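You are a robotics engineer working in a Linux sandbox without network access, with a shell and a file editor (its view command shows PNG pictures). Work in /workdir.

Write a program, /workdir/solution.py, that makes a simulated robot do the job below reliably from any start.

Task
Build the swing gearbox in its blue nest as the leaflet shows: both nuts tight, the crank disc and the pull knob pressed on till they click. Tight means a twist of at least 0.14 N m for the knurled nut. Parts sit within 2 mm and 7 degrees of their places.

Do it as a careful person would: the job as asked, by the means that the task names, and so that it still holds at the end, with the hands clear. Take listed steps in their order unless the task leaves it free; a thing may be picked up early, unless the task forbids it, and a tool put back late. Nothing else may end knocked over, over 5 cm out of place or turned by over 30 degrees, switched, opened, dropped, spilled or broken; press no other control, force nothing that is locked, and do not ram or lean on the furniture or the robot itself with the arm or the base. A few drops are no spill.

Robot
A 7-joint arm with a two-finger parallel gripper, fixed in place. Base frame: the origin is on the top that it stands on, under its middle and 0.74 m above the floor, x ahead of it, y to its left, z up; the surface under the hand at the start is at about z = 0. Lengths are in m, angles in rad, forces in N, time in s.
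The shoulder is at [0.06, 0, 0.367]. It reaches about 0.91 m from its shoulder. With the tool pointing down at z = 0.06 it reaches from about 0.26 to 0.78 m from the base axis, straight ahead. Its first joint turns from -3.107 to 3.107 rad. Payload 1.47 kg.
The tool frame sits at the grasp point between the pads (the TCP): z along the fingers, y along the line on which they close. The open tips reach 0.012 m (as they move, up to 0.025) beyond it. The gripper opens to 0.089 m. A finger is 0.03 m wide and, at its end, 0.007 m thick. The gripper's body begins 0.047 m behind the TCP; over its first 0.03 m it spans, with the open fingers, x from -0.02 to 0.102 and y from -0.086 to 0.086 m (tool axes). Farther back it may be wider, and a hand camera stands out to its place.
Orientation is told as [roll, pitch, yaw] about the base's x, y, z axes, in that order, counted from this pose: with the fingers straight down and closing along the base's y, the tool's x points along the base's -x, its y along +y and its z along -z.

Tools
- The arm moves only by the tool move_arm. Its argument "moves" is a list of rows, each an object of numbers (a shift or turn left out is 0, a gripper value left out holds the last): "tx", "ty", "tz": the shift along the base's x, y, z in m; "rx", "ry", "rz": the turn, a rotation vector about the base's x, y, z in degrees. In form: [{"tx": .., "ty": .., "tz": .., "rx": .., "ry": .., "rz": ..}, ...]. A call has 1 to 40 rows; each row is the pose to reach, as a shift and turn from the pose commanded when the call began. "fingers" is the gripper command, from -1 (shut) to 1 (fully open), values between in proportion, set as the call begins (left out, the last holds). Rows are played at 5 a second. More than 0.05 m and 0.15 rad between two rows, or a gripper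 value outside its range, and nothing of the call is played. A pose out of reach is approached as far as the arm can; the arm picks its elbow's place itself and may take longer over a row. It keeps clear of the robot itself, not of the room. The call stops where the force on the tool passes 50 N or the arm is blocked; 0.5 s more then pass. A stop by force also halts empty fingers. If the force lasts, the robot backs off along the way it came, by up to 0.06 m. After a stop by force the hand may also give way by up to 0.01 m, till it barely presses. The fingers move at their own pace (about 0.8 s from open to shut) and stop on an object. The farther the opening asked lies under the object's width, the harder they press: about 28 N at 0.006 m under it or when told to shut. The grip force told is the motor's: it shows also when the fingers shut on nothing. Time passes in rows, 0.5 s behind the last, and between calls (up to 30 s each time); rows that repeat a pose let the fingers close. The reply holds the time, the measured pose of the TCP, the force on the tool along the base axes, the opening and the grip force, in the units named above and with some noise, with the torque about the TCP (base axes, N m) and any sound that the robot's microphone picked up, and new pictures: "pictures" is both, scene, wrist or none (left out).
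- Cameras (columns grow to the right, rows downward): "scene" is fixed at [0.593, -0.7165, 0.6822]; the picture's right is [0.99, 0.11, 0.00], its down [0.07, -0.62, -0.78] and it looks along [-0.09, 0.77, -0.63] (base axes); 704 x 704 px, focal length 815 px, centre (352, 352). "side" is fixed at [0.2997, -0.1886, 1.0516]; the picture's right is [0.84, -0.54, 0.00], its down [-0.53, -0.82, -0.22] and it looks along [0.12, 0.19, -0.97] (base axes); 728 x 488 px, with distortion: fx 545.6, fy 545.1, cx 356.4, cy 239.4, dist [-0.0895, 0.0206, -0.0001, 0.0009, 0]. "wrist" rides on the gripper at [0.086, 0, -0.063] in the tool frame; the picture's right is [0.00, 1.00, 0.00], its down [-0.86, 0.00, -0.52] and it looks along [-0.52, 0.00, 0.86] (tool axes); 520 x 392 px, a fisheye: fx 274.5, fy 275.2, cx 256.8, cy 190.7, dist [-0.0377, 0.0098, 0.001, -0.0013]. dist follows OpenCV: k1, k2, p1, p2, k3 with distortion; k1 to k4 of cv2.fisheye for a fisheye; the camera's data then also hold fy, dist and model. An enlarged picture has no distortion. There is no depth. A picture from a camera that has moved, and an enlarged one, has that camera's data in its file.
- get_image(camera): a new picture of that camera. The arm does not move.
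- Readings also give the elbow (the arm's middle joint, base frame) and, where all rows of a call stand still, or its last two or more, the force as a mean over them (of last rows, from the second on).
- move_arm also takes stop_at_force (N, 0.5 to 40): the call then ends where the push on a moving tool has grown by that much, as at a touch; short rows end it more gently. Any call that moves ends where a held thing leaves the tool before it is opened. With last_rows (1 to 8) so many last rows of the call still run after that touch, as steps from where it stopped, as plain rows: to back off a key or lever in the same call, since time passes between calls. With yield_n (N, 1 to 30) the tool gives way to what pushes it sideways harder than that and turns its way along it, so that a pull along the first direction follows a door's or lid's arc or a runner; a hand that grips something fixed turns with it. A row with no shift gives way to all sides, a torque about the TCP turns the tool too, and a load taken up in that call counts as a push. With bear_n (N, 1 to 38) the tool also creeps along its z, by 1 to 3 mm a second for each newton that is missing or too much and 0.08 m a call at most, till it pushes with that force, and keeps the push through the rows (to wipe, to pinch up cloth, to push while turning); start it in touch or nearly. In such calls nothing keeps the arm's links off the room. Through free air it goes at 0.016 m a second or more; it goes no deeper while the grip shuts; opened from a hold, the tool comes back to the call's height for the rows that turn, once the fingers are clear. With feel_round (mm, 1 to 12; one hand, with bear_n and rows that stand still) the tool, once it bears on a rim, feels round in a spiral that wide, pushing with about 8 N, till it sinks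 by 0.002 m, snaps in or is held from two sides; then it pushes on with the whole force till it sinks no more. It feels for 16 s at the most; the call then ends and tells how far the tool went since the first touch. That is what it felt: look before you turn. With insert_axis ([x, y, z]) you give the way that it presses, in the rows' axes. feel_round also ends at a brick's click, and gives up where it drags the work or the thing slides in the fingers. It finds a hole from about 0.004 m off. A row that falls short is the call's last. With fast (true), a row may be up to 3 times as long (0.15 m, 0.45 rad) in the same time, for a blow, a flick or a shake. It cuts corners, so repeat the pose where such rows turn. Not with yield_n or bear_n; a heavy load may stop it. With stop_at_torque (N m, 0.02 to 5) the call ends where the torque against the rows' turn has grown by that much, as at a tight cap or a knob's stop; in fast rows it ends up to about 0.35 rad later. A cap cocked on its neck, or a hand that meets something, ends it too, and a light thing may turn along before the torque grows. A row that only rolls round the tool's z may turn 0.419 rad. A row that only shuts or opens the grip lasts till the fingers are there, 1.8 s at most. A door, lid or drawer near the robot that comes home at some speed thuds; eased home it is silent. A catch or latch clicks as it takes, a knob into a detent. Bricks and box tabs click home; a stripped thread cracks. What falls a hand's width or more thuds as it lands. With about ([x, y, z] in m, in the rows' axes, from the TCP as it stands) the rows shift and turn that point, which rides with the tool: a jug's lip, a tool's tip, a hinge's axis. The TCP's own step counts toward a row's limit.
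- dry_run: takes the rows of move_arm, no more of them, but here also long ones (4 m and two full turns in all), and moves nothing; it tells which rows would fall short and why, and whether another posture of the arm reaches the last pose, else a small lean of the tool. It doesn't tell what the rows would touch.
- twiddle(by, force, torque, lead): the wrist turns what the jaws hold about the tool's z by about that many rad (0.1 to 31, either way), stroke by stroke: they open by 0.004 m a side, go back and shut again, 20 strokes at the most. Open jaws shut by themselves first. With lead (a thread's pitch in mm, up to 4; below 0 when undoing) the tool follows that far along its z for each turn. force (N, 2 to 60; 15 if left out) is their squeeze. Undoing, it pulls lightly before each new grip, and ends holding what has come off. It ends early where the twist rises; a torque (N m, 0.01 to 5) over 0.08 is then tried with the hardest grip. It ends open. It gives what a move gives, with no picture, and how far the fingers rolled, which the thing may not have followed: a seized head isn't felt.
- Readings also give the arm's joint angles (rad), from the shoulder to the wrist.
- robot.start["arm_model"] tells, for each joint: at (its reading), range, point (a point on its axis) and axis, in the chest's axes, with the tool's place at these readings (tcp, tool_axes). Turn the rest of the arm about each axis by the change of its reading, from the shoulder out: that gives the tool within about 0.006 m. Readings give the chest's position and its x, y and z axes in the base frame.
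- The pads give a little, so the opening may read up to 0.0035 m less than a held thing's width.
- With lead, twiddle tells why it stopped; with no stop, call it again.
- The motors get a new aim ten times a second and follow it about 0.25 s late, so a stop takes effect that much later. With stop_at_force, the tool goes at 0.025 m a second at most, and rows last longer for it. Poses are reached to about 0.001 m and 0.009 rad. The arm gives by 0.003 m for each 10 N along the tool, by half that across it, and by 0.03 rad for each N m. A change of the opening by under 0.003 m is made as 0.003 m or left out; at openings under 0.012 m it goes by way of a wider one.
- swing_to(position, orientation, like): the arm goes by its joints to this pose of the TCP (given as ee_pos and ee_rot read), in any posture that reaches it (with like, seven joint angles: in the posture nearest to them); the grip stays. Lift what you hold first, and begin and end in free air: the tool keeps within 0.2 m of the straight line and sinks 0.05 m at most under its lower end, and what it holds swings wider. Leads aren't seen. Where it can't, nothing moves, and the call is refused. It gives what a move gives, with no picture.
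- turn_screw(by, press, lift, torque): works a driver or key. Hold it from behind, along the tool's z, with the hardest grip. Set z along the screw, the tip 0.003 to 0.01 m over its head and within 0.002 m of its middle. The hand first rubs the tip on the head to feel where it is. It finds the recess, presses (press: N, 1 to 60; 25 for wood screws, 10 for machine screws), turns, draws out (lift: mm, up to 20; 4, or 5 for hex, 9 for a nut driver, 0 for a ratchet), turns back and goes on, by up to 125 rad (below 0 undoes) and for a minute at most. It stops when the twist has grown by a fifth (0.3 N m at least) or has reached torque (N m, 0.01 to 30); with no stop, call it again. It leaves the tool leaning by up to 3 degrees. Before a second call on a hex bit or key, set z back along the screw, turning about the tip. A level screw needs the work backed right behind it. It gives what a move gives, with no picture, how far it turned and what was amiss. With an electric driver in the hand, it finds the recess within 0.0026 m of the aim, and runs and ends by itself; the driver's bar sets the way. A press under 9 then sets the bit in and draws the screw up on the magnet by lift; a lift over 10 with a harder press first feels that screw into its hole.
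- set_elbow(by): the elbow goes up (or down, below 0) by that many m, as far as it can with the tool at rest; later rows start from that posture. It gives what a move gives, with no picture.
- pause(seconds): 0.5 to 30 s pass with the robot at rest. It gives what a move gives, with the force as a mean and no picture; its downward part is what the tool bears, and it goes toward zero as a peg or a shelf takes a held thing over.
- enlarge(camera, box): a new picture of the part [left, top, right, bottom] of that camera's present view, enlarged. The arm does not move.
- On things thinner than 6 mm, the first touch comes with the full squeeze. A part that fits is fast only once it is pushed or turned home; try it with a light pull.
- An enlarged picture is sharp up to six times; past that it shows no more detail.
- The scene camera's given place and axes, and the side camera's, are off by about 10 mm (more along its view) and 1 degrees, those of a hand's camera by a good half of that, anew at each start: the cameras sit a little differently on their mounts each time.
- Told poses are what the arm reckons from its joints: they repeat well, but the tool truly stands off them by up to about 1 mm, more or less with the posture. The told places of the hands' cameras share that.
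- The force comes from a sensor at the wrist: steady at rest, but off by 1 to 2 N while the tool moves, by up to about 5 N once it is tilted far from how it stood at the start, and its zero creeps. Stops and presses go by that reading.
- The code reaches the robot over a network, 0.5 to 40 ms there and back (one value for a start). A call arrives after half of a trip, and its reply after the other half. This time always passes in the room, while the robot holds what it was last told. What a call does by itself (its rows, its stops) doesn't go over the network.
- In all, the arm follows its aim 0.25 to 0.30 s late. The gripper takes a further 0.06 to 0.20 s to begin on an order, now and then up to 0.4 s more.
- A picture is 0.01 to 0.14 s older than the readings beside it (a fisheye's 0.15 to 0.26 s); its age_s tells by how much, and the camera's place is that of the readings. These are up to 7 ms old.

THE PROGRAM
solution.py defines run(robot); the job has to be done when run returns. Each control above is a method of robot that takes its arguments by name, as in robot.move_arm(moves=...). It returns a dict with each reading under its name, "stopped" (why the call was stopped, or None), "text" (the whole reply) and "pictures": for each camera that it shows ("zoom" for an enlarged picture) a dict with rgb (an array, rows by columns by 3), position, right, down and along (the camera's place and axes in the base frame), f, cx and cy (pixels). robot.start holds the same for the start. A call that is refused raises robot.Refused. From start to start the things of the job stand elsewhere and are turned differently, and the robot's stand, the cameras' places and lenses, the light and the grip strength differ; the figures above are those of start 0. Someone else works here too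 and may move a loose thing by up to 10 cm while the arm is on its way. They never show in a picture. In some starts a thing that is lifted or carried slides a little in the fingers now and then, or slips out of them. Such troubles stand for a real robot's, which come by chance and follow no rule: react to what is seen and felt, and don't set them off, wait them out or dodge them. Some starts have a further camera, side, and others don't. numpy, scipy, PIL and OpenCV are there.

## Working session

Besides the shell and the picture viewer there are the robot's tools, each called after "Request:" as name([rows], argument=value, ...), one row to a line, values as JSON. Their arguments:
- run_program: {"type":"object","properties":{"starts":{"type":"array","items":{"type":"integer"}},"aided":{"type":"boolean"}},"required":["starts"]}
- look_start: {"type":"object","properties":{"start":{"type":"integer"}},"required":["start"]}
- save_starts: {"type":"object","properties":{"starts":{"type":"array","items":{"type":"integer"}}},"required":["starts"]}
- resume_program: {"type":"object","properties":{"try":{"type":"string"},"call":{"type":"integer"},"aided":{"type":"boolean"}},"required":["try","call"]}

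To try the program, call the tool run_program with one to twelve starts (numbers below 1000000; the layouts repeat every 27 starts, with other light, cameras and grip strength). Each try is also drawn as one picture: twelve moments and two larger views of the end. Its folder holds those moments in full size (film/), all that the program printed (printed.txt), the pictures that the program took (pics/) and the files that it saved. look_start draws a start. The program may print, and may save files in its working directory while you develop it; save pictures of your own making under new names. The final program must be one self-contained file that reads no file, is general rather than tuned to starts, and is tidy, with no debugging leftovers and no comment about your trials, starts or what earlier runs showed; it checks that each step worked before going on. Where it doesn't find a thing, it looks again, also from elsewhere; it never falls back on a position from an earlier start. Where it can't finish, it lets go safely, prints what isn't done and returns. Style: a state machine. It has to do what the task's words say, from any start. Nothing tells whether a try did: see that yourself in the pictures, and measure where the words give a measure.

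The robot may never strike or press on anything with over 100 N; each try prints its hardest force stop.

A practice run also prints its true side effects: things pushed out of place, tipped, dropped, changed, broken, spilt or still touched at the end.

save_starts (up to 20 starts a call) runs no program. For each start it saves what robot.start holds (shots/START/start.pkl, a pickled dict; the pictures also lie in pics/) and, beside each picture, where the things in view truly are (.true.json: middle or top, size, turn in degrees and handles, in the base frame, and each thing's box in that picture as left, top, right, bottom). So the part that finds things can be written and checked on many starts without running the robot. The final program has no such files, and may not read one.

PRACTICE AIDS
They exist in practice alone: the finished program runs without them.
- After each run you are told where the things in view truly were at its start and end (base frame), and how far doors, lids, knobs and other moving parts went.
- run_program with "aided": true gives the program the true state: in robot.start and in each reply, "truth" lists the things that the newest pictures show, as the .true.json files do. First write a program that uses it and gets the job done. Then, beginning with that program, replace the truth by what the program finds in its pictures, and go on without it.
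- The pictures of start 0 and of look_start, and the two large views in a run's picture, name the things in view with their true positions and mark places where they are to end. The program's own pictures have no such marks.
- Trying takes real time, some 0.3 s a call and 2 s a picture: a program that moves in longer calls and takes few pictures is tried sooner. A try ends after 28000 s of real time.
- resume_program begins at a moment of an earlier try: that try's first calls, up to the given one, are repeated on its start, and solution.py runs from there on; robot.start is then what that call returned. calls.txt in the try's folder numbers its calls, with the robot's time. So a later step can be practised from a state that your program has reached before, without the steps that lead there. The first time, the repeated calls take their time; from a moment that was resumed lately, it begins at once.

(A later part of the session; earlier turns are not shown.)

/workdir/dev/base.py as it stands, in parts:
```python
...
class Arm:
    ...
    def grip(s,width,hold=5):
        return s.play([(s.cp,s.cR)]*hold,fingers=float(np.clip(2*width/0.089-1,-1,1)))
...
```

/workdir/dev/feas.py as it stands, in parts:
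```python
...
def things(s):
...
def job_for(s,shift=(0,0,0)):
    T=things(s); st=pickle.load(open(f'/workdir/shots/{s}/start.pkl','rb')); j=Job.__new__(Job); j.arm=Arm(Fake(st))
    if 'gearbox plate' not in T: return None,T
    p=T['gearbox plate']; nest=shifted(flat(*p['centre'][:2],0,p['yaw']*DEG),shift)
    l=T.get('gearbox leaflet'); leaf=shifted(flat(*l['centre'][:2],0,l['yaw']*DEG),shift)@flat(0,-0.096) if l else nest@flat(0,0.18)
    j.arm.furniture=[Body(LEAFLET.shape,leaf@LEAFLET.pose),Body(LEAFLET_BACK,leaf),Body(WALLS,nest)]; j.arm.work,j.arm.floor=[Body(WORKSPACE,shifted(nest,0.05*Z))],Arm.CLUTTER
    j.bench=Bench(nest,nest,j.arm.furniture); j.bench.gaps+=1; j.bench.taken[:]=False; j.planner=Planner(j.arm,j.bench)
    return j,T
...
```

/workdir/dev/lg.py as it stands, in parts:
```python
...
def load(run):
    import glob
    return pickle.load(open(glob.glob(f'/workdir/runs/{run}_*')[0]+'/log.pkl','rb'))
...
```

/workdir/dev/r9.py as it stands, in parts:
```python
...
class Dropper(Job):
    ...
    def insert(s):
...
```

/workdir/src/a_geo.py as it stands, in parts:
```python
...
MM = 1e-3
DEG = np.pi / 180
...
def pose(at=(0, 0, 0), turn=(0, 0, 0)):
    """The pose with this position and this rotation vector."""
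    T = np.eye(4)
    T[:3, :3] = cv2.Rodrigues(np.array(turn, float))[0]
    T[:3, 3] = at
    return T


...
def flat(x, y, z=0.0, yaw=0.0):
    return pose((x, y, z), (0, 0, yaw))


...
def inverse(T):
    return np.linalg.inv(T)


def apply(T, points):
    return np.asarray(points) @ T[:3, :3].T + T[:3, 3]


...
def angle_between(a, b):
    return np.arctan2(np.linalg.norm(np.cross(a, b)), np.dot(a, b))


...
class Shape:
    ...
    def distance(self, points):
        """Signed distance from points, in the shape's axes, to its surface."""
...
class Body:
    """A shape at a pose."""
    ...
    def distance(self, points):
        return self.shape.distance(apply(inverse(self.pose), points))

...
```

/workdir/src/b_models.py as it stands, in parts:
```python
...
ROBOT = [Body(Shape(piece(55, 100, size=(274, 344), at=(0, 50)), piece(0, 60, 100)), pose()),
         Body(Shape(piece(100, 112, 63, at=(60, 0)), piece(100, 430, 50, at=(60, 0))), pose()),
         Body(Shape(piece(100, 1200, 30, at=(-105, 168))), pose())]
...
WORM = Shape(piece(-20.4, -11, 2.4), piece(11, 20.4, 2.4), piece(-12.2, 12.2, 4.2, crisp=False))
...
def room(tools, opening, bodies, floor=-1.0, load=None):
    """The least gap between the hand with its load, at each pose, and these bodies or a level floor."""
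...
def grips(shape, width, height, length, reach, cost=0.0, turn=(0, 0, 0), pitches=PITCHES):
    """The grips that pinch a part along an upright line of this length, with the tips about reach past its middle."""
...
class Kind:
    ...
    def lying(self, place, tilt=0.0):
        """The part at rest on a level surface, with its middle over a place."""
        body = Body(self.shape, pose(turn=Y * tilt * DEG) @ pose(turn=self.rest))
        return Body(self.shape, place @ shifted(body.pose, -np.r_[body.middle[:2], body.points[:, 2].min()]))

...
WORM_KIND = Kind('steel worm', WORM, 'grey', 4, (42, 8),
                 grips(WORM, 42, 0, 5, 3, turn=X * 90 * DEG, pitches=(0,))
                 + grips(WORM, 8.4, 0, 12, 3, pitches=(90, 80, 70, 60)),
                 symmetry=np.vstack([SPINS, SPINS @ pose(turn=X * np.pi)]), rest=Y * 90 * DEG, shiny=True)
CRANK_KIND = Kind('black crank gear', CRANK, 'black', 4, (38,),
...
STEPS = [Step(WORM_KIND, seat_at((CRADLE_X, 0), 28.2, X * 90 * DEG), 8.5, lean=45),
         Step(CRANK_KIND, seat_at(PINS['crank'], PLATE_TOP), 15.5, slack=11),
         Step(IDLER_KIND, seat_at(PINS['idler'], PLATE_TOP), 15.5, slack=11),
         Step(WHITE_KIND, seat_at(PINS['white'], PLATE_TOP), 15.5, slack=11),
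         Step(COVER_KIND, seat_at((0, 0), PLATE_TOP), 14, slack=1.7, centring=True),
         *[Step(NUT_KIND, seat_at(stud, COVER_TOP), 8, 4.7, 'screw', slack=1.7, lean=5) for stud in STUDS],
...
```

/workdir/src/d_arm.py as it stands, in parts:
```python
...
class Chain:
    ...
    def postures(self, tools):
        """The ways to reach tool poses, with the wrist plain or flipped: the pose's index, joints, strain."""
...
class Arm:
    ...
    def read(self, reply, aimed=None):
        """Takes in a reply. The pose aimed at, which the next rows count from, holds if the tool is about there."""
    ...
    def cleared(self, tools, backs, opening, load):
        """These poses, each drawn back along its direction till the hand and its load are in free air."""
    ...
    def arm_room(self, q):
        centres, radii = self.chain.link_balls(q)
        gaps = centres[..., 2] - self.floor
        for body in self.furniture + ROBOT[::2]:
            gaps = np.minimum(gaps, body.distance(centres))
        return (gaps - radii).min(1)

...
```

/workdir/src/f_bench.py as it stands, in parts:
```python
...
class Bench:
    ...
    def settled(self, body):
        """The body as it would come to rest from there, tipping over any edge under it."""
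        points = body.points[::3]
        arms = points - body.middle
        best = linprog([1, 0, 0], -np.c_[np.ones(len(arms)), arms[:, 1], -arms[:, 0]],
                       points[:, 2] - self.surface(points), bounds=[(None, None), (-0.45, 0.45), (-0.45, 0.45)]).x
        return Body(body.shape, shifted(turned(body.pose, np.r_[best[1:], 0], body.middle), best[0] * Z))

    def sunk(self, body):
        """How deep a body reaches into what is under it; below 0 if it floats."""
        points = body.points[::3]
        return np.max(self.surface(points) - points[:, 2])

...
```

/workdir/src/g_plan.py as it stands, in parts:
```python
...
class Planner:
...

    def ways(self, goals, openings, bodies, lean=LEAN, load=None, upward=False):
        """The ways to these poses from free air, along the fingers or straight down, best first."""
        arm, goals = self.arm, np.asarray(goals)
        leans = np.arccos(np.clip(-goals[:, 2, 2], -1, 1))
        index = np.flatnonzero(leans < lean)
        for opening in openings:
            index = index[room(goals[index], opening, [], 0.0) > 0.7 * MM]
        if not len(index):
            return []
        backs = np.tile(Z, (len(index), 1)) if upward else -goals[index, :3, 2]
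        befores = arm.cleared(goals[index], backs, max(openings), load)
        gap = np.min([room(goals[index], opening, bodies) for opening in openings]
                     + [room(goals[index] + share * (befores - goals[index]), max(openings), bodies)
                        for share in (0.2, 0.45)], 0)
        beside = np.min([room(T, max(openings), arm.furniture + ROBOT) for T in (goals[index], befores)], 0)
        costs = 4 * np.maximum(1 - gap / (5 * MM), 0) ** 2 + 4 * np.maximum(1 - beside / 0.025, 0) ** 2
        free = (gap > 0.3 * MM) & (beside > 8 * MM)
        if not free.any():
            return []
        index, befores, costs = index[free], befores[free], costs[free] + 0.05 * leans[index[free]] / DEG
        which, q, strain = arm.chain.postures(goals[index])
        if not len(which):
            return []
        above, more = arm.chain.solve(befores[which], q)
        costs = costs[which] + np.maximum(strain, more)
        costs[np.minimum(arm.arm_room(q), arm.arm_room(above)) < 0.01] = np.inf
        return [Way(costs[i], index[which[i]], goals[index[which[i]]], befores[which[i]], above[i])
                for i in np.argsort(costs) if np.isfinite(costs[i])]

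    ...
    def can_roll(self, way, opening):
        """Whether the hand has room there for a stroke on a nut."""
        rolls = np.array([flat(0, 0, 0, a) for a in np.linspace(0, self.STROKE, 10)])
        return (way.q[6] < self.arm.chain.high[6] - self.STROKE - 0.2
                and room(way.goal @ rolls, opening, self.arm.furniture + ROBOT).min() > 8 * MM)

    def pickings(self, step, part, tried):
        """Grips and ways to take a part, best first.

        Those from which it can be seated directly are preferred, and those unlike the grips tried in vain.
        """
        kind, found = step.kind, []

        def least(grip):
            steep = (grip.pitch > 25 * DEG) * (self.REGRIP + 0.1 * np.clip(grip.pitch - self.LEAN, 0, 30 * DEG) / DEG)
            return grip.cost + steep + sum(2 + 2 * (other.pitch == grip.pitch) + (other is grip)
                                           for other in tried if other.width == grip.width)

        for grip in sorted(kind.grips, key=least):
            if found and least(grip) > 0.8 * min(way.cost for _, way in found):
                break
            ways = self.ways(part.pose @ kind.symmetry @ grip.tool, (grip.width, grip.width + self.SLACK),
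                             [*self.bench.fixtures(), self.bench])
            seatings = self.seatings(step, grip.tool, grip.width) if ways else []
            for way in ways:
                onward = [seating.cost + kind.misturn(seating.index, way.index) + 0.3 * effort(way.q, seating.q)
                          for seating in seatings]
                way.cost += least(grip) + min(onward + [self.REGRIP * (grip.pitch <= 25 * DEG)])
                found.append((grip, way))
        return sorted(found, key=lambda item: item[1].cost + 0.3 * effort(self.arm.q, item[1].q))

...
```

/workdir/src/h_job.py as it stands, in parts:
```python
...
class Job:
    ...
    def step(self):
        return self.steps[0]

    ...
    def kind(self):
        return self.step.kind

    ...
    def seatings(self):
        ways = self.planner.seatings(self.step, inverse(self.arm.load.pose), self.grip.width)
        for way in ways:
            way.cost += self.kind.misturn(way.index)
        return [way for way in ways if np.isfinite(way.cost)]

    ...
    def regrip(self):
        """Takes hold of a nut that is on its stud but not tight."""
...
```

```bash
cd /workdir && cat src/d_arm.py
```

```text
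# ---------------------------------------------------------------- the arm

class Chain:
    """The arm's kinematics, for many postures at once."""

    FLIP = 2.65                                 # the fifth joint with the wrist flipped, for near work

    def __init__(self, start):
        model, chest = start['arm_model'], np.array(start['chest position'])
        self.zero = np.array(model['at'])
        self.points = np.array(model['point']) + chest
        self.axes = unit(np.array(model['axis']))
        self.tool = frame(*model['tool_axes'], model['tcp'] + chest)
        self.low, self.high = np.array(model['range']).T
        self.low[3] = 0.33                      # the elbow stays on this side of straight
        self.twists = np.zeros((7, 4, 4))
        for twist, point, axis in zip(self.twists, self.points, self.axes):
            twist[:3, :3] = np.cross(np.eye(3), axis)
            twist[:3, 3] = np.cross(point, axis)

    def forward(self, q):
        """The tool's poses, and a point and the direction of each joint's axis."""
        T = np.tile(np.eye(4), (len(q), 1, 1))
        points, axes = [], []
        for i, twist in enumerate(self.twists):
            points.append(T[:, :3, :3] @ self.points[i] + T[:, :3, 3])
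            axes.append(T[:, :3, :3] @ self.axes[i])
            a = (q[:, i] - self.zero[i])[:, None, None]
            T = T @ (np.eye(4) + np.sin(a) * twist + (1 - np.cos(a)) * twist @ twist)
        return T @ self.tool, np.stack(points, 1), np.stack(axes, 1)

    def postures(self, tools):
        """The ways to reach tool poses, with the wrist plain or flipped: the pose's index, joints, strain."""
        tools = np.asarray(tools)
        bearing = np.arctan2(tools[:, 1, 3], tools[:, 0, 3] - SHOULDER[0])
        upright = Rotation.from_rotvec(np.cross(-tools[:, :3, 2], Z)).apply(tools[:, :3, 0])
        roll = bearing - np.arctan2(upright[:, 1], upright[:, 0])
        seeds = []
        for flip, bend in [(0, 0.8), (self.FLIP, -0.5), (-self.FLIP, -0.5)]:
            seeds.append(np.tile([0, 0.3, 0, 2.1, flip, bend, 0], (len(tools), 1)))
            seeds[-1][:, 0], seeds[-1][:, 6] = bearing, wrap(roll - flip)
        index = np.tile(np.arange(len(tools)), 3)
        q, strain = self.solve(tools[index], np.vstack(seeds))
        found = np.isfinite(strain)
        return index[found], q[found], strain[found]

    def solve(self, tools, seeds, passing=False):
        """Joint angles for tool poses, near the seeds, and their strain (infinite if out of reach).

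        Unless it is only passing through, the arm keeps its elbow up and its wrist easy.
        """
        tools = np.asarray(tools)
        q = seeds + np.zeros((len(tools), 7))
        margin = np.array([0.2, 0.2, 0.2, 0.2, 0.2, 0.2, 0.25])
        weight = np.array([0, 0, 0.4, 0, 0.2, 0, 0]) * (not passing)
        flipped = np.abs(q[:, 4]) > np.pi / 2
        easy = np.outer(flipped * np.sign(q[:, 4]) * self.FLIP, np.arange(7) == 4)
        for _ in range(30):
            T, points, axes = self.forward(q)
            miss = np.hstack([400 * (tools[:, :3, 3] - T[:, :3, 3]),
                              50 * np.cross(T[:, :3, :3], tools[:, :3, :3], axis=1).sum(2)])
            J = np.concatenate([400 * np.cross(axes, T[:, None, :3, 3] - points), 100 * axes], 2)
            excess = q - np.clip(q, self.low + margin, self.high - margin)
            stiffness = weight + 0.05 + 150 * (excess != 0)
            step = np.linalg.solve(J @ J.transpose(0, 2, 1) + stiffness[:, None] * np.eye(7),
                                   J @ miss[..., None] - (weight * (q - easy) + 150 * excess)[..., None])[..., 0]
            q = q + step * np.minimum(1, 0.25 / (np.abs(step).max(1, keepdims=True) + 1e-9))
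            if np.abs(step).max() < 2e-3:
                break
        strain = (3 * weight * (q - easy) ** 2 + 150 * excess ** 2).sum(1) + 0.3 * flipped
        strain += 3 * np.maximum(0.9 - q[:, 3], 0) ** 2 + 10 * np.maximum(q[:, 3] - 2.8, 0) ** 2
        reached = (np.linalg.norm(miss, axis=1) < 0.5) & ((np.abs(q[:, 2]) < 0.9) | passing)
        reached &= np.all((q > self.low + 0.08) & (q < self.high - 0.08), 1)
        return q, np.where(reached, strain, np.inf)

    def link_balls(self, q):
        """Centres and radii of balls that cover the forearm and the wrist."""
        points = self.forward(q)[1]
        forearm = [points[:, 3] + s * (points[:, 4] - points[:, 3]) for s in np.linspace(0, 0.8, 5)]
        return np.stack(forearm + [points[:, 4], points[:, 6]], 1), np.array([0.06] * 5 + [0.07, 0.055])


def effort(start, end):
    """How much of a way it is from one posture to another; a flip of the wrist counts extra."""
    return 0.45 * np.abs(end - start).max(-1) + 3 * (np.abs(end[..., 4] - start[..., 4]) > 1.5)


class Trouble(Exception):
    """A step that did not work; the state machine decides what follows."""


class Arm:
    """Moves the hand, clear of what is known to stand about."""

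    CLUTTER = 0.040                             # no loose part stands higher
    MARGIN = 0.015
    UNKNOWN = 0.285                             # nor does the leaflet
    STRIDE = np.array([1.5, 1.2, 0.8, 1.5, 0.55, 1.2, 5.0])     # how far each joint turns in one swing

    def __init__(self, robot):
        self.robot = robot
        self.chain = Chain(robot.start)
        self.floor = self.UNKNOWN               # the height that the hand stays over in free air
        self.furniture = []                     # bodies that the whole arm keeps clear of
        self.work = []                          # bodies that the hand only passes over
        self.load = None                        # the held body, in the tool's frame
        self.pinched = None                     # the width of what the fingers squeeze
        self.clicked = False                    # whether a click has been heard since this was last cleared
        self.read(robot.start)

    def read(self, reply, aimed=None):
        """Takes in a reply. The pose aimed at, which the next rows count from, holds if the tool is about there."""
        self.tool = pose(reply['ee_pos'], Rotation.from_euler('xyz', reply['ee_rot']).as_rotvec()) @ DOWN
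        there = aimed is not None and gap_between(aimed, self.tool) < 1.8 * MM and twist_between(aimed, self.tool) < DEG
        self.aimed = aimed if there else self.tool
        self.q = np.array(reply['joint angles'])
        self.opening = reply['opening']
        self.clicked |= any(sound in str(reply.get('heard')) for sound in ('snap', 'click'))
        self.still = False
        return reply

    def rest(self):
        """Lets the arm come to rest, as a picture is older than the readings beside it."""
        if not self.still:
            self.read(self.robot.pause(seconds=0.5), self.aimed)
            self.still = True

    def play(self, tools, **options):
        """Plays rows through these poses."""
        rows = [dict(zip(('tx', 'ty', 'tz', 'rx', 'ry', 'rz'),
                         np.r_[T[:3, 3] - self.aimed[:3, 3], turn_between(self.aimed, T) / DEG].tolist()))
                for T in tools]
        if 'opening' in options:
            options['fingers'] = float(np.clip(2 * options.pop('opening') / FULL_OPENING - 1, -1, 1))
        return self.read(self.robot.move_arm(moves=rows, **options), None if 'bear_n' in options else tools[-1])

    def line(self, goal, step=0.03, **options):
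        """Goes straight to a pose. Tells why it was stopped, if it was."""
        start = self.aimed
        turn, shift = turn_between(start, goal), goal[:3, 3] - start[:3, 3]
        count = int(np.clip(np.ceil(max(np.linalg.norm(shift) / step, np.linalg.norm(turn) / 0.14)), 1, 40))
        stopped = self.play([shifted(turned(start, s * turn), s * shift) for s in np.arange(1, count + 1) / count],
                            **options)['stopped']
        if stopped and 'on the row' in stopped:
            share = (self.tool[:3, 3] - start[:3, 3]) @ shift / max(shift @ shift, 1e-9)
            self.aimed = shifted(turned(start, np.clip(share, 0, 1) * turn), share * shift)
        return stopped

    def stay(self, rows, **options):
        return self.play([self.aimed] * rows, **options)

    def open_to(self, opening):
        self.pinched = None
        if abs(opening - self.opening) > 2 * MM:
            self.stay(1, opening=opening)

    def pinch(self, width):
        """Squeezes something of this width. Tells whether it is there."""
        self.pinched = width
        self.stay(1, opening=width - 8 * MM)
        return -4 * MM < self.opening - width < 2 * MM

    def release(self):
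        self.load = None
        if self.pinched:
            self.open_to(self.opening + 8 * MM)

    def feel_to(self, goal, near, step=0.005, forces=(3.5, 3.5)):
        """Goes straight for a pose till it meets something; after a stop farther off than near it tries again."""
        for force in forces:
            stopped = self.line(goal, step, stop_at_force=force)
            if not stopped or gap_between(self.tool, goal) < near or self.dropped():
                break
        return stopped

    def dropped(self):
        return self.load is not None and self.opening < self.pinched - 5 * MM

    def rise(self, direction=Z):
        """Draws the hand back into free air. A held thing that resists is let go."""
        for _ in range(3):
            goal = self.cleared([self.aimed], direction, self.opening, self.load)[0]
            if gap_between(self.aimed, goal) < 1.5 * MM:
                break
            stopped = self.line(goal, 0.012, **({} if self.load is None else {'stop_at_force': 12}))
            if stopped and self.load is not None and not self.dropped():
                self.release()
                raise Trouble('the part would not come up')

    def cleared(self, tools, backs, opening, load):
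        """These poses, each drawn back along its direction till the hand and its load are in free air."""
        tools = np.array(tools)
        for _ in range(40):
            lack = 5 * MM - room(tools, opening, self.work, self.floor, load)
            if lack.max() < 0.5 * MM:
                break
            tools[:, :3, 3] += backs * np.maximum(lack, 0)[:, None]
        return tools

    def arm_room(self, q):
        centres, radii = self.chain.link_balls(q)
        gaps = centres[..., 2] - self.floor
        for body in self.furniture + ROBOT[::2]:
            gaps = np.minimum(gaps, body.distance(centres))
        return (gaps - radii).min(1)

    def free_room(self, q, opening):
        """The gap in free air at each posture; over the bench a small one counts as enough."""
        tools = self.chain.forward(q)[0]
        low = room(tools, opening, self.work, self.floor, self.load) + self.MARGIN - 3 * MM
        beside = room(tools, opening, self.furniture + ROBOT, load=self.load)
        return np.minimum.reduce([low, beside, self.arm_room(q)])

    def route(self, start, end):
        """Postures to swing through from start to end, or None."""
        needed = min(self.MARGIN, *self.free_room(np.array([start, end]), self.opening) - 2 * MM)
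        for vias in self.detours(start, end):
            stops = np.array([start, *vias, end])
            legs = np.linspace(stops[:-1], stops[1:], 48, axis=1)
            tips = [self.chain.forward(leg)[0][:, :3, 3] for leg in legs]
            direct = all(np.linalg.norm(p - np.linspace(p[0], p[-1], len(p)), axis=1).max() < 0.16
                         and p[:, 2].min() > min(p[0, 2], p[-1, 2]) - 0.035 for p in tips)
            if direct and self.free_room(np.vstack(legs), self.opening).min() >= needed:
                return stops[1:]
        return None

    def detours(self, start, end):
        """Ever wider ways between two postures, as lists of postures on the way."""
        yield []
        for rise, shares in [(0.015, [0.5]), (0.04, [0.5]), (0.03, [0.3, 0.7]), (0.09, [0.5]), (0.05, [0, 0.5, 1]),
                             (0.12, [0.1, 0.5, 0.9]), (0.2, [0, 0.5, 1]), (0.12, np.linspace(0, 1, 7)),
                             (0.3, np.linspace(0, 1, 7))]:
            share = np.array(shares)[:, None]
            seeds = start + share * (end - start)
            tools = self.chain.forward(seeds)[0]
            ends = self.chain.forward(np.array([start, end]))[0][:, 2, 3]
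            tools[:, 2, 3] = ends[0] + share[:, 0] * (ends[1] - ends[0]) + rise
            for out, passing in itertools.product((0, 0.06, -0.06, -0.15), (False, True)):
                vias, strain = self.chain.solve([shifted(T, out * outward(T[:3, 3])) for T in tools], seeds, passing)
                if np.isfinite(strain).all():
                    yield vias

    def travel(self, goal, q):
        """Goes through free air to a pose, in the posture q. Tells whether there was a way."""
        near = np.abs(q - self.q).max() < 0.35 and gap_between(self.tool, goal) < 0.02
        stops = np.array([q]) if near else self.route(self.q, q)
        if stops is None:
            return False
        stops = np.vstack([np.linspace(a, b, 2 + int(np.max(np.abs(b - a) / self.STRIDE)))[1:]
                           for a, b in zip([self.q, *stops], stops)])
        for tool, like in zip([*self.chain.forward(stops)[0][:-1], goal], stops):
            orientation = Rotation.from_matrix((tool @ DOWN)[:3, :3]).as_euler('xyz')
            try:
                reply = self.robot.swing_to(position=tool[:3, 3].tolist(), orientation=orientation.tolist(),
                                            like=like.tolist())
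            except self.robot.Refused:
                return False
            if self.read(reply, tool)['stopped']:
                raise Trouble('stopped on the way: ' + reply['stopped'])
        return gap_between(self.tool, goal) < 5 * MM

    def take(self, ways):
        """Travels to the start of the best of these ways that it can get to; gives that way, or None."""
        for way in sorted(ways, key=lambda way: way.cost + 0.3 * effort(self.q, way.q))[:20]:
            if self.travel(way.before, way.q):
                return way
        return None

    def reach_best(self, tools, costs):
        """Travels to the cheapest of these poses that is free and in reach. Tells whether there was a way."""
        tools = np.asarray(tools)
        index, q, strain = self.chain.postures(tools)
        costs = np.asarray(costs)[index] + strain + effort(self.q, q)
        costs[self.free_room(q, self.opening) < 0.8 * self.MARGIN] = np.inf
        return any(np.isfinite(costs[i]) and self.travel(tools[index[i]], q[i]) for i in np.argsort(costs)[:8])
```

```bash
cd /workdir && cat dev/cache.py | head -60; ls shots | tr '\n' ' '; python - <<'E'
import json
j=json.load(open('shots/9/pics/000_scene.true.json'))
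for t in j['things']: print({k:v for k,v in t.items() if k!='box'})
E
```

```text
from dev.off import *
import os
KN={'steel worm':WORM_KIND,'crank gear':CRANK_KIND,'idler gear':IDLER_KIND,'worm gear':WHITE_KIND,'gearbox cover':COVER_KIND,'knurled nut':NUT_KIND,'pull knob':KNOB_KIND,'crank disc':DISC_KIND}
def setup(p):
    """job with bench, and views; calibration is cached"""
    f=p+'cal.pkl'
    if not os.path.exists(f):
        j,V=calibrated(p); pickle.dump((j.eyes.trim,j.nest.pose,j.plate.pose,j.arm.furniture[1].pose),open(f,'wb'))
    trim,nest,plate,leaf=pickle.load(open(f,'rb'))
    L=loadp(p); j=Job(Replay(L)); j.eyes.retrim(trim,[j.eyes.lens]); V=views(L,j.eyes)
    j.arm.furniture=[Body(LEAFLET.shape,leaf@LEAFLET.pose),Body(LEAFLET_BACK,leaf),Body(WALLS,nest)]; j.arm.work,j.arm.floor=[Body(WORKSPACE,nest)],Arm.CLUTTER
    j.bench=Bench(nest,plate,j.arm.furniture); j.overview=[V[0],V[2]]; j.L=L
    return j,V
def setup2(p,allviews=True):
    trim,nest,plate,leaf=pickle.load(open(p+'cal.pkl','rb'))
    L=loadp(p); j=Job(Replay(L)); j.eyes.retrim(trim,[j.eyes.lens])
    j.arm.furniture=[Body(LEAFLET.shape,leaf@LEAFLET.pose),Body(LEAFLET_BACK,leaf),Body(WALLS,nest)]; j.arm.work,j.arm.floor=[Body(WORKSPACE,nest)],Arm.CLUTTER
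    j.bench=Bench(nest,plate,j.arm.furniture); j.L=L; j.planner=Planner(j.arm,j.bench)
    def V(i):
        j.arm.read(next(r for n,k,r in L[i::-1] if 'ee_pos' in r)); n,k,r=L[i]
        v=j.eyes.on_hand(View(next(iter(r['pictures'].values())),j.eyes.lens.mat)); v.truth=r.get('truth'); return v
    j.overview=[V(i) for i in [i for i,(n,k,r) in enumerate(L) if n=='get_image'][:2]]
    for v in j.overview: j.bench.note(v)
    return j,V
def R(s): return sorted(glob.glob(f'/workdir/runs/{s}/'))[-1]
0 1 10 11 12 13 14 15 16 17 18 19 2 20 21 22 23 24 25 26 27 2706 2708 2710 2711 2733 2735 2737 2738 2760 2762 2764 2765 2787 2789 2791 2792 28 2814 2816 2819 2843 29 3 30 31 32 33 34 35 36 37 38 39 4 5 6 7 8 9 {'name': 'crank gear', 'centre': [0.404, -0.157, 0.017], 'size': [0.037, 0.037, 0.034], 'yaw': 112.0, 'tilt': 0, 'foot_top_z': [0.0, 0.034]}
{'name': 'idler gear', 'centre': [0.407, -0.257, 0.01], 'size': [0.035, 0.035, 0.019], 'yaw': -57.0, 'tilt': 0, 'foot_top_z': [0.0, 0.019]}
{'name': 'worm gear', 'centre': [0.317, 0.051, 0.018], 'size': [0.027, 0.027, 0.036], 'yaw': 105.0, 'tilt': 0, 'foot_top_z': [0.0, 0.036]}
{'name': 'steel worm', 'centre': [0.481, -0.09, 0.004], 'size': [0.009, 0.042, 0.009], 'yaw': 147.0, 'tilt': 176, 'foot_top_z': [0.0, 0.009]}
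{'name': 'gearbox cover', 'centre': [0.378, -0.535, 0.014], 'size': [0.116, 0.058, 0.027], 'yaw': 35.0, 'tilt': 0, 'foot_top_z': [0.0, 0.027]}
{'name': 'knurled nut', 'centre': [0.283, -0.222, 0.006], 'size': [0.017, 0.017, 0.012], 'yaw': 131.0, 'tilt': 0, 'foot_top_z': [0.0, 0.012]}
{'name': 'knurled nut', 'centre': [0.221, -0.581, 0.006], 'size': [0.017, 0.017, 0.012], 'yaw': -68.0, 'tilt': 0, 'foot_top_z': [0.0, 0.012]}
{'name': 'crank disc', 'centre': [0.316, -0.704, 0.009], 'size': [0.025, 0.025, 0.018], 'yaw': -108.0, 'tilt': 0, 'foot_top_z': [0.0, 0.018]}
{'name': 'pull knob', 'centre': [0.282, -0.503, 0.01], 'size': [0.019, 0.019, 0.02], 'yaw': -2.0, 'tilt': 0, 'foot_top_z': [0.0, 0.02]}
{'name': 'gearbox leaflet', 'centre': [0.569, -0.33, 0.133], 'size': [0.42, 0.193, 0.265], 'yaw': -90.0, 'tilt': 0, 'foot_top_z': [0.0, 0.265]}
{'name': 'gearbox plate', 'centre': [0.288, -0.338, 0.028], 'size': [0.116, 0.058, 0.039], 'yaw': -89.0, 'tilt': 0, 'foot_top_z': [0.008, 0.047]}
```

View /workdir/shots/9/pics/000_scene.png

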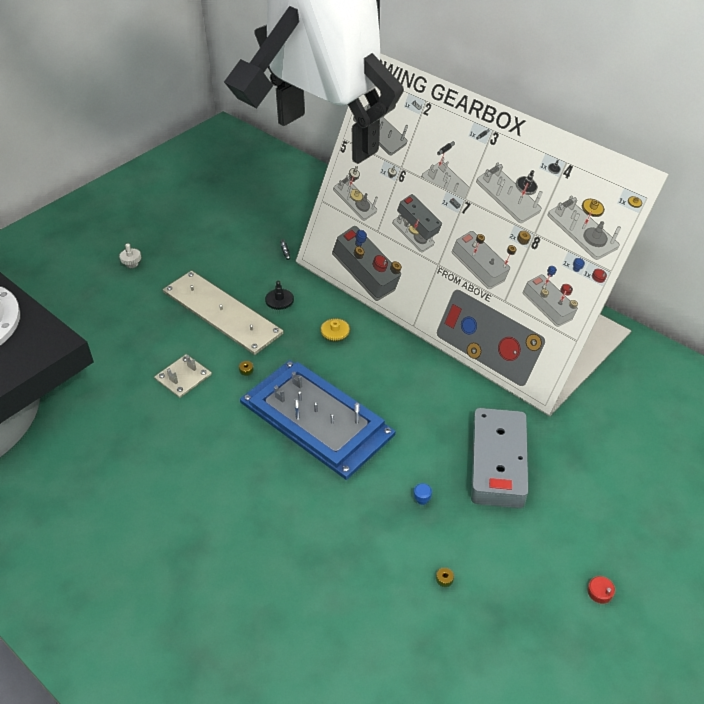

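```bash
cd /workdir && cat > dev/t_pick.py <<'E'
import sys,time
from dev.feas import *
NAMES=['steel worm','crank gear','idler gear','worm gear','gearbox cover','knurled nut','knurled nut2','pull knob','crank disc']
def body_of(kind,t):
    z=t['foot_top_z'][0]
    yaw=t['yaw']*DEG+(np.pi/2 if kind is WORM_KIND else 0)
    return kind.lying(flat(*t['centre'][:2],z,yaw))
def fill(j,bodies):
    b=j.bench; pts=b.grid
    b.taken=np.any([np.min([bd.distance(pts+h*MM*Z) for h in (3,8,14)],0)<2*MM for bd in bodies]+[np.zeros(pts.shape[:2],bool)],0)
    b.gaps=(cv2.distanceTransform(np.uint8(~b.taken),cv2.DIST_L2,5)-0.5)*b.CELL if b.taken.any() else np.ones(b.taken.shape)
def layouts():
    seen={}
    for s in ALL:
        n=len(things(s))
        if s%27 not in seen or n>seen[s%27][1]: seen[s%27]=(s,n)
    return {k:v[0] for k,v in sorted(seen.items())}
if __name__=='__main__':
  want=[int(a) for a in sys.argv[2:]]; nst=int(sys.argv[1])
  for lay,s in layouts().items():
    if want and lay not in want: continue
    j,T=job_for(s); o=[]
    B={n:body_of(st.kind,T[n]) for n,st in zip(NAMES,STEPS) if n in T}
    for n,st in list(zip(NAMES,STEPS))[:nst]:
        if n in B:
            part=B.pop(n); fill(j,list(B.values()))
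            t=time.process_time(); P=j.planner.pickings(st,part,[]); t=time.process_time()-t
            if not P: o.append('NONE')
            else:
                g,w=P[0]; S=j.planner.seatings(st,g.tool,g.width)
                o.append('%.0f/w%d/p%d/l%d/b%d%s%s'%(w.cost,g.width/MM,round(g.pitch/DEG),angle_between(w.goal[:3,2],-Z)/DEG,min(99,room([w.goal,w.before],g.width+0.009,ROBOT+j.arm.furniture).min()/MM),'' if S else '/REGRIP','/t%d'%t if t>8 else ''))
        else: o.append('?')
        j.bench.built.append(Body(st.kind.shape,st.seat))
    print(lay,*o,flush=True)
E
(OMP_NUM_THREADS=1 python -m dev.t_pick 9 0 1 2 3 4 5 6 7 8 9 10 11 12 > /tmp/a.txt 2>&1 &  OMP_NUM_THREADS=1 python -m dev.t_pick 9 13 14 15 16 17 18 19 20 21 22 23 24 25 26 > /tmp/b.txt 2>&1; wait); cat /tmp/a.txt /tmp/b.txt
```

```text
0 0/w42/p0/l0/b99 1/w11/p0/l0/b27 2/w12/p0/l0/b63 3/w9/p0/l0/b26 1/w58/p0/l0/b99 1/w16/p0/l0/b99 1/w16/p0/l0/b99 0/w19/p0/l0/b99 1/w25/p0/l0/b99
1 4/w42/p0/l30/b26 2/w11/p3/l3/b15 2/w12/p0/l0/b26 3/w9/p0/l0/b27 0/w58/p0/l0/b81 1/w16/p0/l0/b99 1/w16/p0/l0/b59 0/w19/p0/l0/b99 1/w25/p0/l0/b55
2 0/w42/p0/l0/b99 1/w11/p0/l0/b66 6/w12/p22/l22/b99 3/w9/p0/l0/b38 0/w58/p0/l0/b76 1/w16/p0/l0/b41 1/w16/p0/l0/b99 0/w19/p0/l0/b85 1/w25/p0/l0/b51
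3 NONE 1/w11/p0/l0/b68 2/w12/p0/l0/b67 3/w9/p0/l0/b24 0/w58/p0/l0/b57 1/w16/p0/l0/b99 1/w16/p0/l0/b91 0/w19/p0/l0/b99 1/w25/p0/l0/b99
4 1/w42/p0/l0/b40 4/w11/p14/l14/b49 2/w12/p0/l0/b38 3/w9/p0/l0/b99 0/w58/p0/l0/b43 1/w16/p0/l0/b30 2/w16/p0/l0/b70 0/w19/p0/l0/b99 1/w25/p0/l0/b99
5 2/w42/p0/l0/b31 1/w11/p0/l0/b33 2/w12/p0/l0/b33 4/w9/p8/l8/b23 1/w58/p3/l3/b82 2/w16/p0/l0/b99 1/w16/p0/l0/b80 2/w19/p8/l8/b99 7/w25/p22/l21/b18
6 3/w42/p0/l0/b99 3/w11/p0/l0/b38 3/w12/p0/l0/b60 4/w9/p8/l8/b52 2/w58/p0/l0/b99 2/w16/p0/l0/b70 1/w16/p0/l0/b99 2/w19/p0/l0/b90 2/w25/p0/l0/b99
7 NONE 1/w11/p0/l0/b61 2/w12/p0/l0/b27 5/w9/p8/l8/b21 1/w58/p0/l0/b99 2/w16/p0/l0/b27 1/w16/p0/l0/b69 1/w19/p3/l3/b99 2/w25/p0/l0/b24
8 9/w42/p0/l0/b99/REGRIP 3/w11/p0/l0/b37 3/w12/p0/l0/b80 5/w9/p0/l0/b22 4/w58/p14/l14/b98 4/w16/p0/l0/b99 2/w16/p0/l0/b99 2/w19/p0/l0/b99 2/w25/p0/l0/b77
9 NONE 1/w11/p0/l0/b47 1/w12/p0/l0/b35 3/w9/p0/l0/b95 1/w58/p0/l0/b63 1/w16/p0/l0/b99 1/w16/p0/l0/b99 0/w19/p0/l0/b99 3/w25/p8/l8/b99
10 3/w42/p0/l0/b19 2/w11/p3/l3/b39 3/w12/p0/l0/b41 4/w9/p8/l8/b26 2/w58/p0/l0/b99 2/w16/p0/l0/b99 1/w16/p0/l0/b87 2/w19/p8/l8/b27 2/w25/p0/l0/b99
11 NONE 2/w11/p3/l3/b25 3/w12/p0/l0/b28 4/w9/p8/l8/b35 2/w58/p0/l0/b99 2/w16/p0/l0/b99 1/w16/p0/l0/b24 2/w19/p0/l0/b99 2/w25/p3/l3/b99
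12 1/w42/p0/l0/b39 1/w11/p0/l0/b40 1/w12/p0/l0/b24 3/w9/p0/l0/b99 0/w58/p0/l0/b99 1/w16/p0/l0/b61 1/w16/p0/l0/b98 0/w19/p0/l0/b90 1/w25/p0/l0/b99
Traceback (most recent call last):
  File "/workdir/dev/t_pick.py", line 26, in <module>
    part=B.pop(n); fill(j,list(B.values()))
                   ~~~~^^^^^^^^^^^^^^^^^^^^
  File "/workdir/dev/t_pick.py", line 9, in fill
    b=j.bench; pts=b.grid
      ^^^^^^^
AttributeError: 'NoneType' object has no attribute 'bench'
```

```bash
cd /workdir && cat > /tmp/w9.py <<'E'
from dev.t_pick import *
for s in (9,11):
    j,T=job_for(s); part=body_of(WORM_KIND,T['steel worm']); print(s,apply(inverse(j.arm.furniture[1].pose),part.middle), inverse(j.arm.furniture[1].pose)[:3,:3]@part.pose[:3,2])
    seen=set()
    for g in WORM_KIND.grips+grips(WORM,8.4,0,12,3,pitches=(50,45)):
        goals=part.pose@WORM_KIND.symmetry@g.tool
        lean=np.arccos(np.clip(-goals[:,2,2],-1,1)); ok=(lean<50*DEG)&(room(goals,g.width,[],0.0)>0.7*MM)&(room(goals,g.width+0.009,[],0.0)>0.7*MM)
        if not ok.any(): continue
        goals=goals[ok]; lean=lean[ok]
        bef=j.arm.cleared(goals,-goals[:,:3,2],g.width+0.009,None)
        be=np.minimum(room(goals,g.width+0.009,j.arm.furniture+ROBOT),room(bef,g.width+0.009,j.arm.furniture+ROBOT))
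        i=be.argmax(); w,q,st=j.arm.chain.postures(goals[[i]])
        print('  w%d p%d c%.1f'%(g.width/MM,round(g.pitch/DEG),g.cost),'beside %.1f lean %d'%(be[i]/MM,lean[i]/DEG),np.round(st,1), np.round(j.arm.arm_room(q),3) if len(q) else '')
E
OMP_NUM_THREADS=1 PYTHONPATH=. python /tmp/w9.py | awk '!s[$0]++'
```

```text
Traceback (most recent call last):
  File "/tmp/w9.py", line 1, in <module>
    from dev.t_pick import *
  File "/workdir/dev/t_pick.py", line 2, in <module>
    from dev.feas import *
  File "/workdir/dev/feas.py", line 1, in <module>
    from dev.cache import *
  File "/workdir/dev/cache.py", line 1, in <module>
    from dev.off import *
  File "/workdir/dev/off.py", line 3, in <module>
    for f in sorted(glob.glob('/workdir/src/[a-z]_*.py')): exec(compile(open(f).read(),f,'exec'))
                                                           ~~~~^^^^^^^^^^^^^^^^^^^^^^^^^^^^^^^^^^
  File "/workdir/src/a_geo.py", line 12, in <module>
    import cv2
ModuleNotFoundError: No module named 'cv2'
```

```bash
cd /workdir && cat > py <<'E'
#!/bin/sh
OMP_NUM_THREADS=1 PYTHONPATH=/workdir:$PYTHONPATH exec python "$@"
E
chmod +x py; ./py /tmp/w9.py | awk '!s[$0]++'
```

```text
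9 [-0.24  0.01  0.  ] [ 0.84 -0.54  0.  ]
  w42 p0 c0.2 beside -13.0 lean 0 [0.  0.4 0.8] [ 0.02 -0.01  0.  ]
  w42 p0 c1.4 beside -13.0 lean 0 [0.  0.4 0.8] [ 0.02 -0.01  0.  ]
  w42 p0 c0.5 beside -17.4 lean 0 [0.  0.4 0.8] [ 0.03 -0.01  0.01]
  w42 p0 c1.7 beside -4.2 lean 10 [0.  0.3 0.4] [0.04 0.04 0.02]
  w42 p0 c0.5 beside -8.9 lean 0 [0.  0.4 0.4] [ 0.03 -0.01 -0.01]
  w42 p0 c1.7 beside -8.3 lean 0 [0.  0.4 0.4] [ 0.03 -0.01 -0.01]
  w42 p0 c0.7 beside -21.2 lean 0 [0.  0.4 0.8] [ 0.03 -0.    0.01]
  w42 p0 c1.9 beside -2.1 lean 29 [0.1 0.8 0.3] [0.06 0.06 0.06]
  w42 p0 c0.7 beside -4.3 lean 0 [0.  0.4 0.4] [ 0.03 -0.   -0.01]
  w42 p0 c1.9 beside -2.1 lean 30 [0.1 0.8 0.3] [0.06 0.06 0.06]
  w8 p70 c4.9 beside 5.8 lean 20 [0.1 0.3 0.7] [0.03 0.01 0.01]
  w8 p70 c4.8 beside 0.8 lean 20 [0.1 0.3 0.7] [0.03 0.02 0.01]
  w8 p60 c4.9 beside 2.1 lean 30 [0.2 0.3 0.9] [ 0.04 -0.   -0.01]
  w8 p90 c2.7 beside -12.3 lean 0 [0.  0.4 0.4] [ 0.02 -0.01 -0.01]
  w8 p90 c2.9 beside -12.7 lean 0 [0.  0.4 0.4] [ 0.02 -0.01 -0.01]
  w8 p90 c3.0 beside -6.6 lean 0 [0.  0.4 0.4] [ 0.02 -0.01 -0.02]
  w8 p90 c3.2 beside -6.9 lean 0 [0.  0.4 0.4] [ 0.02 -0.01 -0.02]
  w8 p90 c4.2 beside -1.8 lean 0 [0.  0.4 0.4] [ 0.02 -0.01 -0.02]
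  w8 p90 c4.4 beside -2.1 lean 0 [0.  0.4 0.4] [ 0.02 -0.01 -0.02]
  w8 p80 c5.1 beside -0.6 lean 10 [0.1 0.3 0.5] [ 0.03  0.02 -0.02]
  w8 p80 c2.9 beside -6.4 lean 10 [0.1 0.3 0.5] [ 0.02  0.01 -0.02]
  w8 p80 c5.4 beside -6.5 lean 10 [0.1 0.3 0.5] [ 0.02  0.01 -0.02]
  w8 p80 c4.1 beside -11.3 lean 10 [0.1 0.3 0.5] [ 0.02  0.01 -0.02]
11 [ 0.02 -0.25  0.  ] [ 0.45 -0.89  0.  ]
  w42 p0 c0.2 beside -5.1 lean 0 [1.9 0.3 0.3] [0.04 0.04 0.04]
  w42 p0 c1.4 beside -3.9 lean 0 [1.9 0.3 0.3] [0.04 0.04 0.04]
  w42 p0 c0.5 beside -7.3 lean 0 [0.3 0.3] [0.04 0.04]
  w42 p0 c1.7 beside 10.5 lean 10 [0.4 0.4 0.4] [0.06 0.06 0.06]
  w42 p0 c0.5 beside -1.7 lean 0 [1.6 0.3 0.3] [0.04 0.04 0.04]
  w42 p0 c1.7 beside -0.6 lean 0 [1.7 0.3 0.3] [0.04 0.04 0.04]
  w42 p0 c0.7 beside -8.1 lean 0 [0.3 0.3] [0.03 0.03]
  w42 p0 c1.9 beside 45.8 lean 30 [0.  0.4 0.4] [0.06 0.06 0.06]
  w42 p0 c0.7 beside 1.7 lean 0 [1.4 0.3 0.3] [0.05 0.05 0.05]
  w42 p0 c1.9 beside 10.8 lean 30 [0.3 0.4 0.4] [0.06 0.06 0.06]
  w8 p70 c4.9 beside 4.5 lean 20 [0.8 0.4] [0.05 0.05]
  w8 p70 c4.8 beside 2.7 lean 20 [0.8 0.5] [0.05 0.05]
  w8 p60 c4.9 beside 7.1 lean 30 [1.5 0.9 0.4] [0.05 0.05 0.05]
  w8 p70 c4.9 beside 4.5 lean 20 [1.8 0.8 0.5] [0.05 0.05 0.05]
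  w8 p70 c4.8 beside 2.7 lean 20 [1.8 0.8 0.5] [0.05 0.05 0.05]
  w8 p90 c2.7 beside -1.7 lean 0 [1.9 0.3 0.3] [0.04 0.04 0.04]
  w8 p90 c2.9 beside -1.7 lean 0 [1.9 0.3 0.3] [0.04 0.04 0.04]
  w8 p90 c3.0 beside -0.2 lean 0 [1.9 0.3 0.3] [0.04 0.04 0.04]
  w8 p90 c3.2 beside -0.2 lean 0 [2.  0.3 0.3] [0.04 0.04 0.04]
  w8 p90 c4.2 beside 1.5 lean 0 [1.9 0.3 0.3] [0.04 0.04 0.04]
  w8 p90 c4.4 beside 1.5 lean 0 [2.  0.3 0.3] [0.04 0.04 0.04]
  w8 p80 c5.1 beside 2.1 lean 10 [2.2 0.6 0.4] [0.04 0.04 0.04]
  w8 p80 c2.9 beside 0.0 lean 10 [2.3 0.6 0.4] [0.04 0.04 0.04]
  w8 p80 c5.4 beside 0.1 lean 10 [2.2 0.6 0.4] [0.04 0.04 0.04]
  w8 p80 c4.1 beside -1.5 lean 10 [2.3 0.6 0.4] [0.04 0.04 0.04]
  w8 p80 c5.1 beside 2.1 lean 10 [0.6 0.4] [0.04 0.04]
  w8 p80 c2.9 beside 0.0 lean 10 [0.6 0.4] [0.04 0.04]
  w8 p80 c5.4 beside 0.1 lean 10 [0.6 0.4] [0.04 0.04]
  w8 p80 c4.1 beside -1.5 lean 10 [0.6 0.4] [0.04 0.04]
  w8 p60 c4.9 beside 7.1 lean 30 [1.3 0.9 0.5] [0.05 0.05 0.05]
```

```bash
cd /workdir && cat > /tmp/e.py <<'E'
import sys; sys.path.insert(0,'dev'); from sub import sub
sub('g_plan.py',[("""        beside = np.min([room(T, max(openings), arm.furniture + ROBOT) for T in (goals[index], befores)], 0)
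        costs = 4 * np.maximum(1 - gap / (5 * MM), 0) ** 2 + 4 * np.maximum(1 - beside / 0.025, 0) ** 2
        free = (gap > 0.3 * MM) & (beside > 8 * MM)
""","""        beside = np.min([self.beside(T, max(openings)) for T in (goals[index], befores)], 0)
        costs = sum(weight * np.maximum(1 - least / wanted, 0) ** 2
                    for weight, least, wanted in [(4, gap, 5 * MM), (3, beside, 20 * MM), (8, beside, 6 * MM)])
        free = (gap > 0.3 * MM) & (beside > 0)
"""),
("""    def ways(self, goals,""","""    def beside(self, tools, opening):
        \"\"\"The room to spare by the furniture, and by the robot's body, which the arm keeps some way off.\"\"\"
        return np.minimum(room(tools, opening, self.arm.furniture) - 2 * MM, room(tools, opening, ROBOT) - 4 * MM)

    def ways(self, goals,"""),
("""                and room(way.goal @ rolls, opening, self.arm.furniture + ROBOT).min() > 8 * MM)""","""                and self.beside(way.goal @ rolls, opening).min() > 4 * MM)"""),
("""        def least(grip):
            steep = (grip.pitch > 25 * DEG) * (self.REGRIP + 0.1 * np.clip(grip.pitch - self.LEAN, 0, 30 * DEG) / DEG)
            return grip.cost + steep + sum(2 + 2 * (other.pitch == grip.pitch) + (other is grip)
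                                           for other in tried if other.width == grip.width)
""","""        def regrip(grip):
            \"\"\"The demerit of a grip that is too steep to seat the part with.\"\"\"
            lean = np.arccos(np.clip(-(step.seat @ kind.symmetry @ grip.tool)[:, 2, 2].min(), -1, 1)) / DEG
            return (lean > step.lean) * (self.REGRIP + 0.1 * np.clip(lean - self.LEAN / DEG, 0, 30))

        def least(grip):
            return grip.cost + regrip(grip) + sum(2 + 2 * (other.pitch == grip.pitch) + (other is grip)
                                                  for other in tried if other.width == grip.width)
"""),
("min(onward + [self.REGRIP * (grip.pitch <= 25 * DEG)])","min(onward + [self.REGRIP * (not regrip(grip))])"),
])
sub('b_models.py',[("""                 + grips(WORM, 8.4, 0, 12, 3, pitches=(90, 80, 70, 60)),""","""                 + grips(WORM, 8.4, 0, 12, 3, pitches=(90, 80, 70, 60))
                 + grips(WORM, 8.4, 6, 12, 3, cost=1, pitches=(90, 80, 70, 60)),""")])
E
python /tmp/e.py && cat > /tmp/e2.py <<'E'
import re
s=open('dev/t_pick.py').read()
s=s.replace("    j,T=job_for(s); o=[]\n","    j,T=job_for(s); o=[]\n    if j is None: print(lay,'no plate'); continue\n")
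s=s.replace("part=B.pop(n); fill","part=B.pop(n); part=j.bench.settled(part) if j.bench.sunk(part)>MM else part; fill")
open('dev/t_pick.py','w').write(s)
E
python /tmp/e2.py; ./py -m dev.t_pick 1
```

```text
0 0/w42/p0/l0/b99
1 4/w42/p0/l30/b26
2 0/w42/p0/l0/b99
3 10/w8/p60/l22/b64
4 1/w42/p0/l0/b40
5 2/w42/p0/l0/b31
6 3/w42/p0/l0/b99
7 10/w8/p60/l15/b99
8 9/w42/p0/l0/b99
9 13/w8/p70/l20/b6
10 3/w42/p0/l0/b19
11 18/w8/p60/l30/b5
12 1/w42/p0/l0/b39
13 no plate
14 2/w42/p0/l0/b18
15 11/w8/p60/l30/b64
16 2/w42/p0/l0/b12
17 3/w42/p0/l10/b16
18 2/w42/p0/l0/b99
19 0/w42/p0/l0/b49
20 0/w42/p0/l0/b99
21 3/w42/p0/l0/b91
22 1/w42/p0/l0/b33
23 1/w42/p0/l0/b17
24 NONE
25 1/w42/p0/l0/b48
26 1/w42/p0/l0/b66
```

```bash
cd /workdir && python - <<'E'
import cv2,numpy as np
ims=[cv2.resize(cv2.imread(f'shots/{s}/pics/000_scene.png'),(600,600)) for s in (24,11)]
cv2.imwrite('view/s.png',np.hstack(ims))
E
sed -i 's/for s in (9,11)/for s in (24,)/; s/+grips(WORM,8.4,0,12,3,pitches=(50,45))//' /tmp/w9.py; ./py /tmp/w9.py | awk '!s[$0]++' | sort -k5 -n -r | head -14
```

```text
  w42 p0 c1.9 beside 2.3 lean 30 [0.2 0.8 0.3] [0.06 0.06 0.06]
24 [-0.46 -0.27  0.  ] [-0.98 -0.17  0.  ]
  w8 p60 c5.9 beside -5.1 lean 30 [0.1 4.  0.6] [-0.04 -0.06 -0.05]
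  w8 p60 c5.9 beside -5.1 lean 30 [0.1 0.3 0.6] [-0.07 -0.06 -0.05]
  w8 p60 c4.9 beside -8.4 lean 30 [0.1 3.9 0.6] [-0.04 -0.06 -0.05]
  w8 p60 c4.9 beside -8.4 lean 30 [0.1 0.3 0.6] [-0.07 -0.06 -0.05]
  w8 p70 c5.9 beside -9.3 lean 20 [0.1 3.2 0.6] [-0.03 -0.04 -0.07]
  w8 p70 c5.9 beside -9.3 lean 20 [0.1 0.3 0.6] [-0.04 -0.03 -0.07]
  w42 p0 c0.7 beside -11.8 lean 0 [0.  0.3 0.3] [-0.    0.01  0.  ]
  w8 p70 c5.8 beside -12.2 lean 20 [0.1 3.  0.6] [-0.03 -0.04 -0.08]
  w8 p70 c5.8 beside -12.2 lean 20 [0.1 0.3 0.6] [-0.04 -0.03 -0.08]
  w8 p70 c4.9 beside -12.6 lean 20 [0.1 3.  0.6] [-0.03 -0.04 -0.08]
  w8 p70 c4.9 beside -12.6 lean 20 [0.1 0.3 0.6] [-0.04 -0.03 -0.08]
  w8 p80 c6.1 beside -13.2 lean 10 [0.  2.1 0.5] [-0.02 -0.03 -0.06]
```

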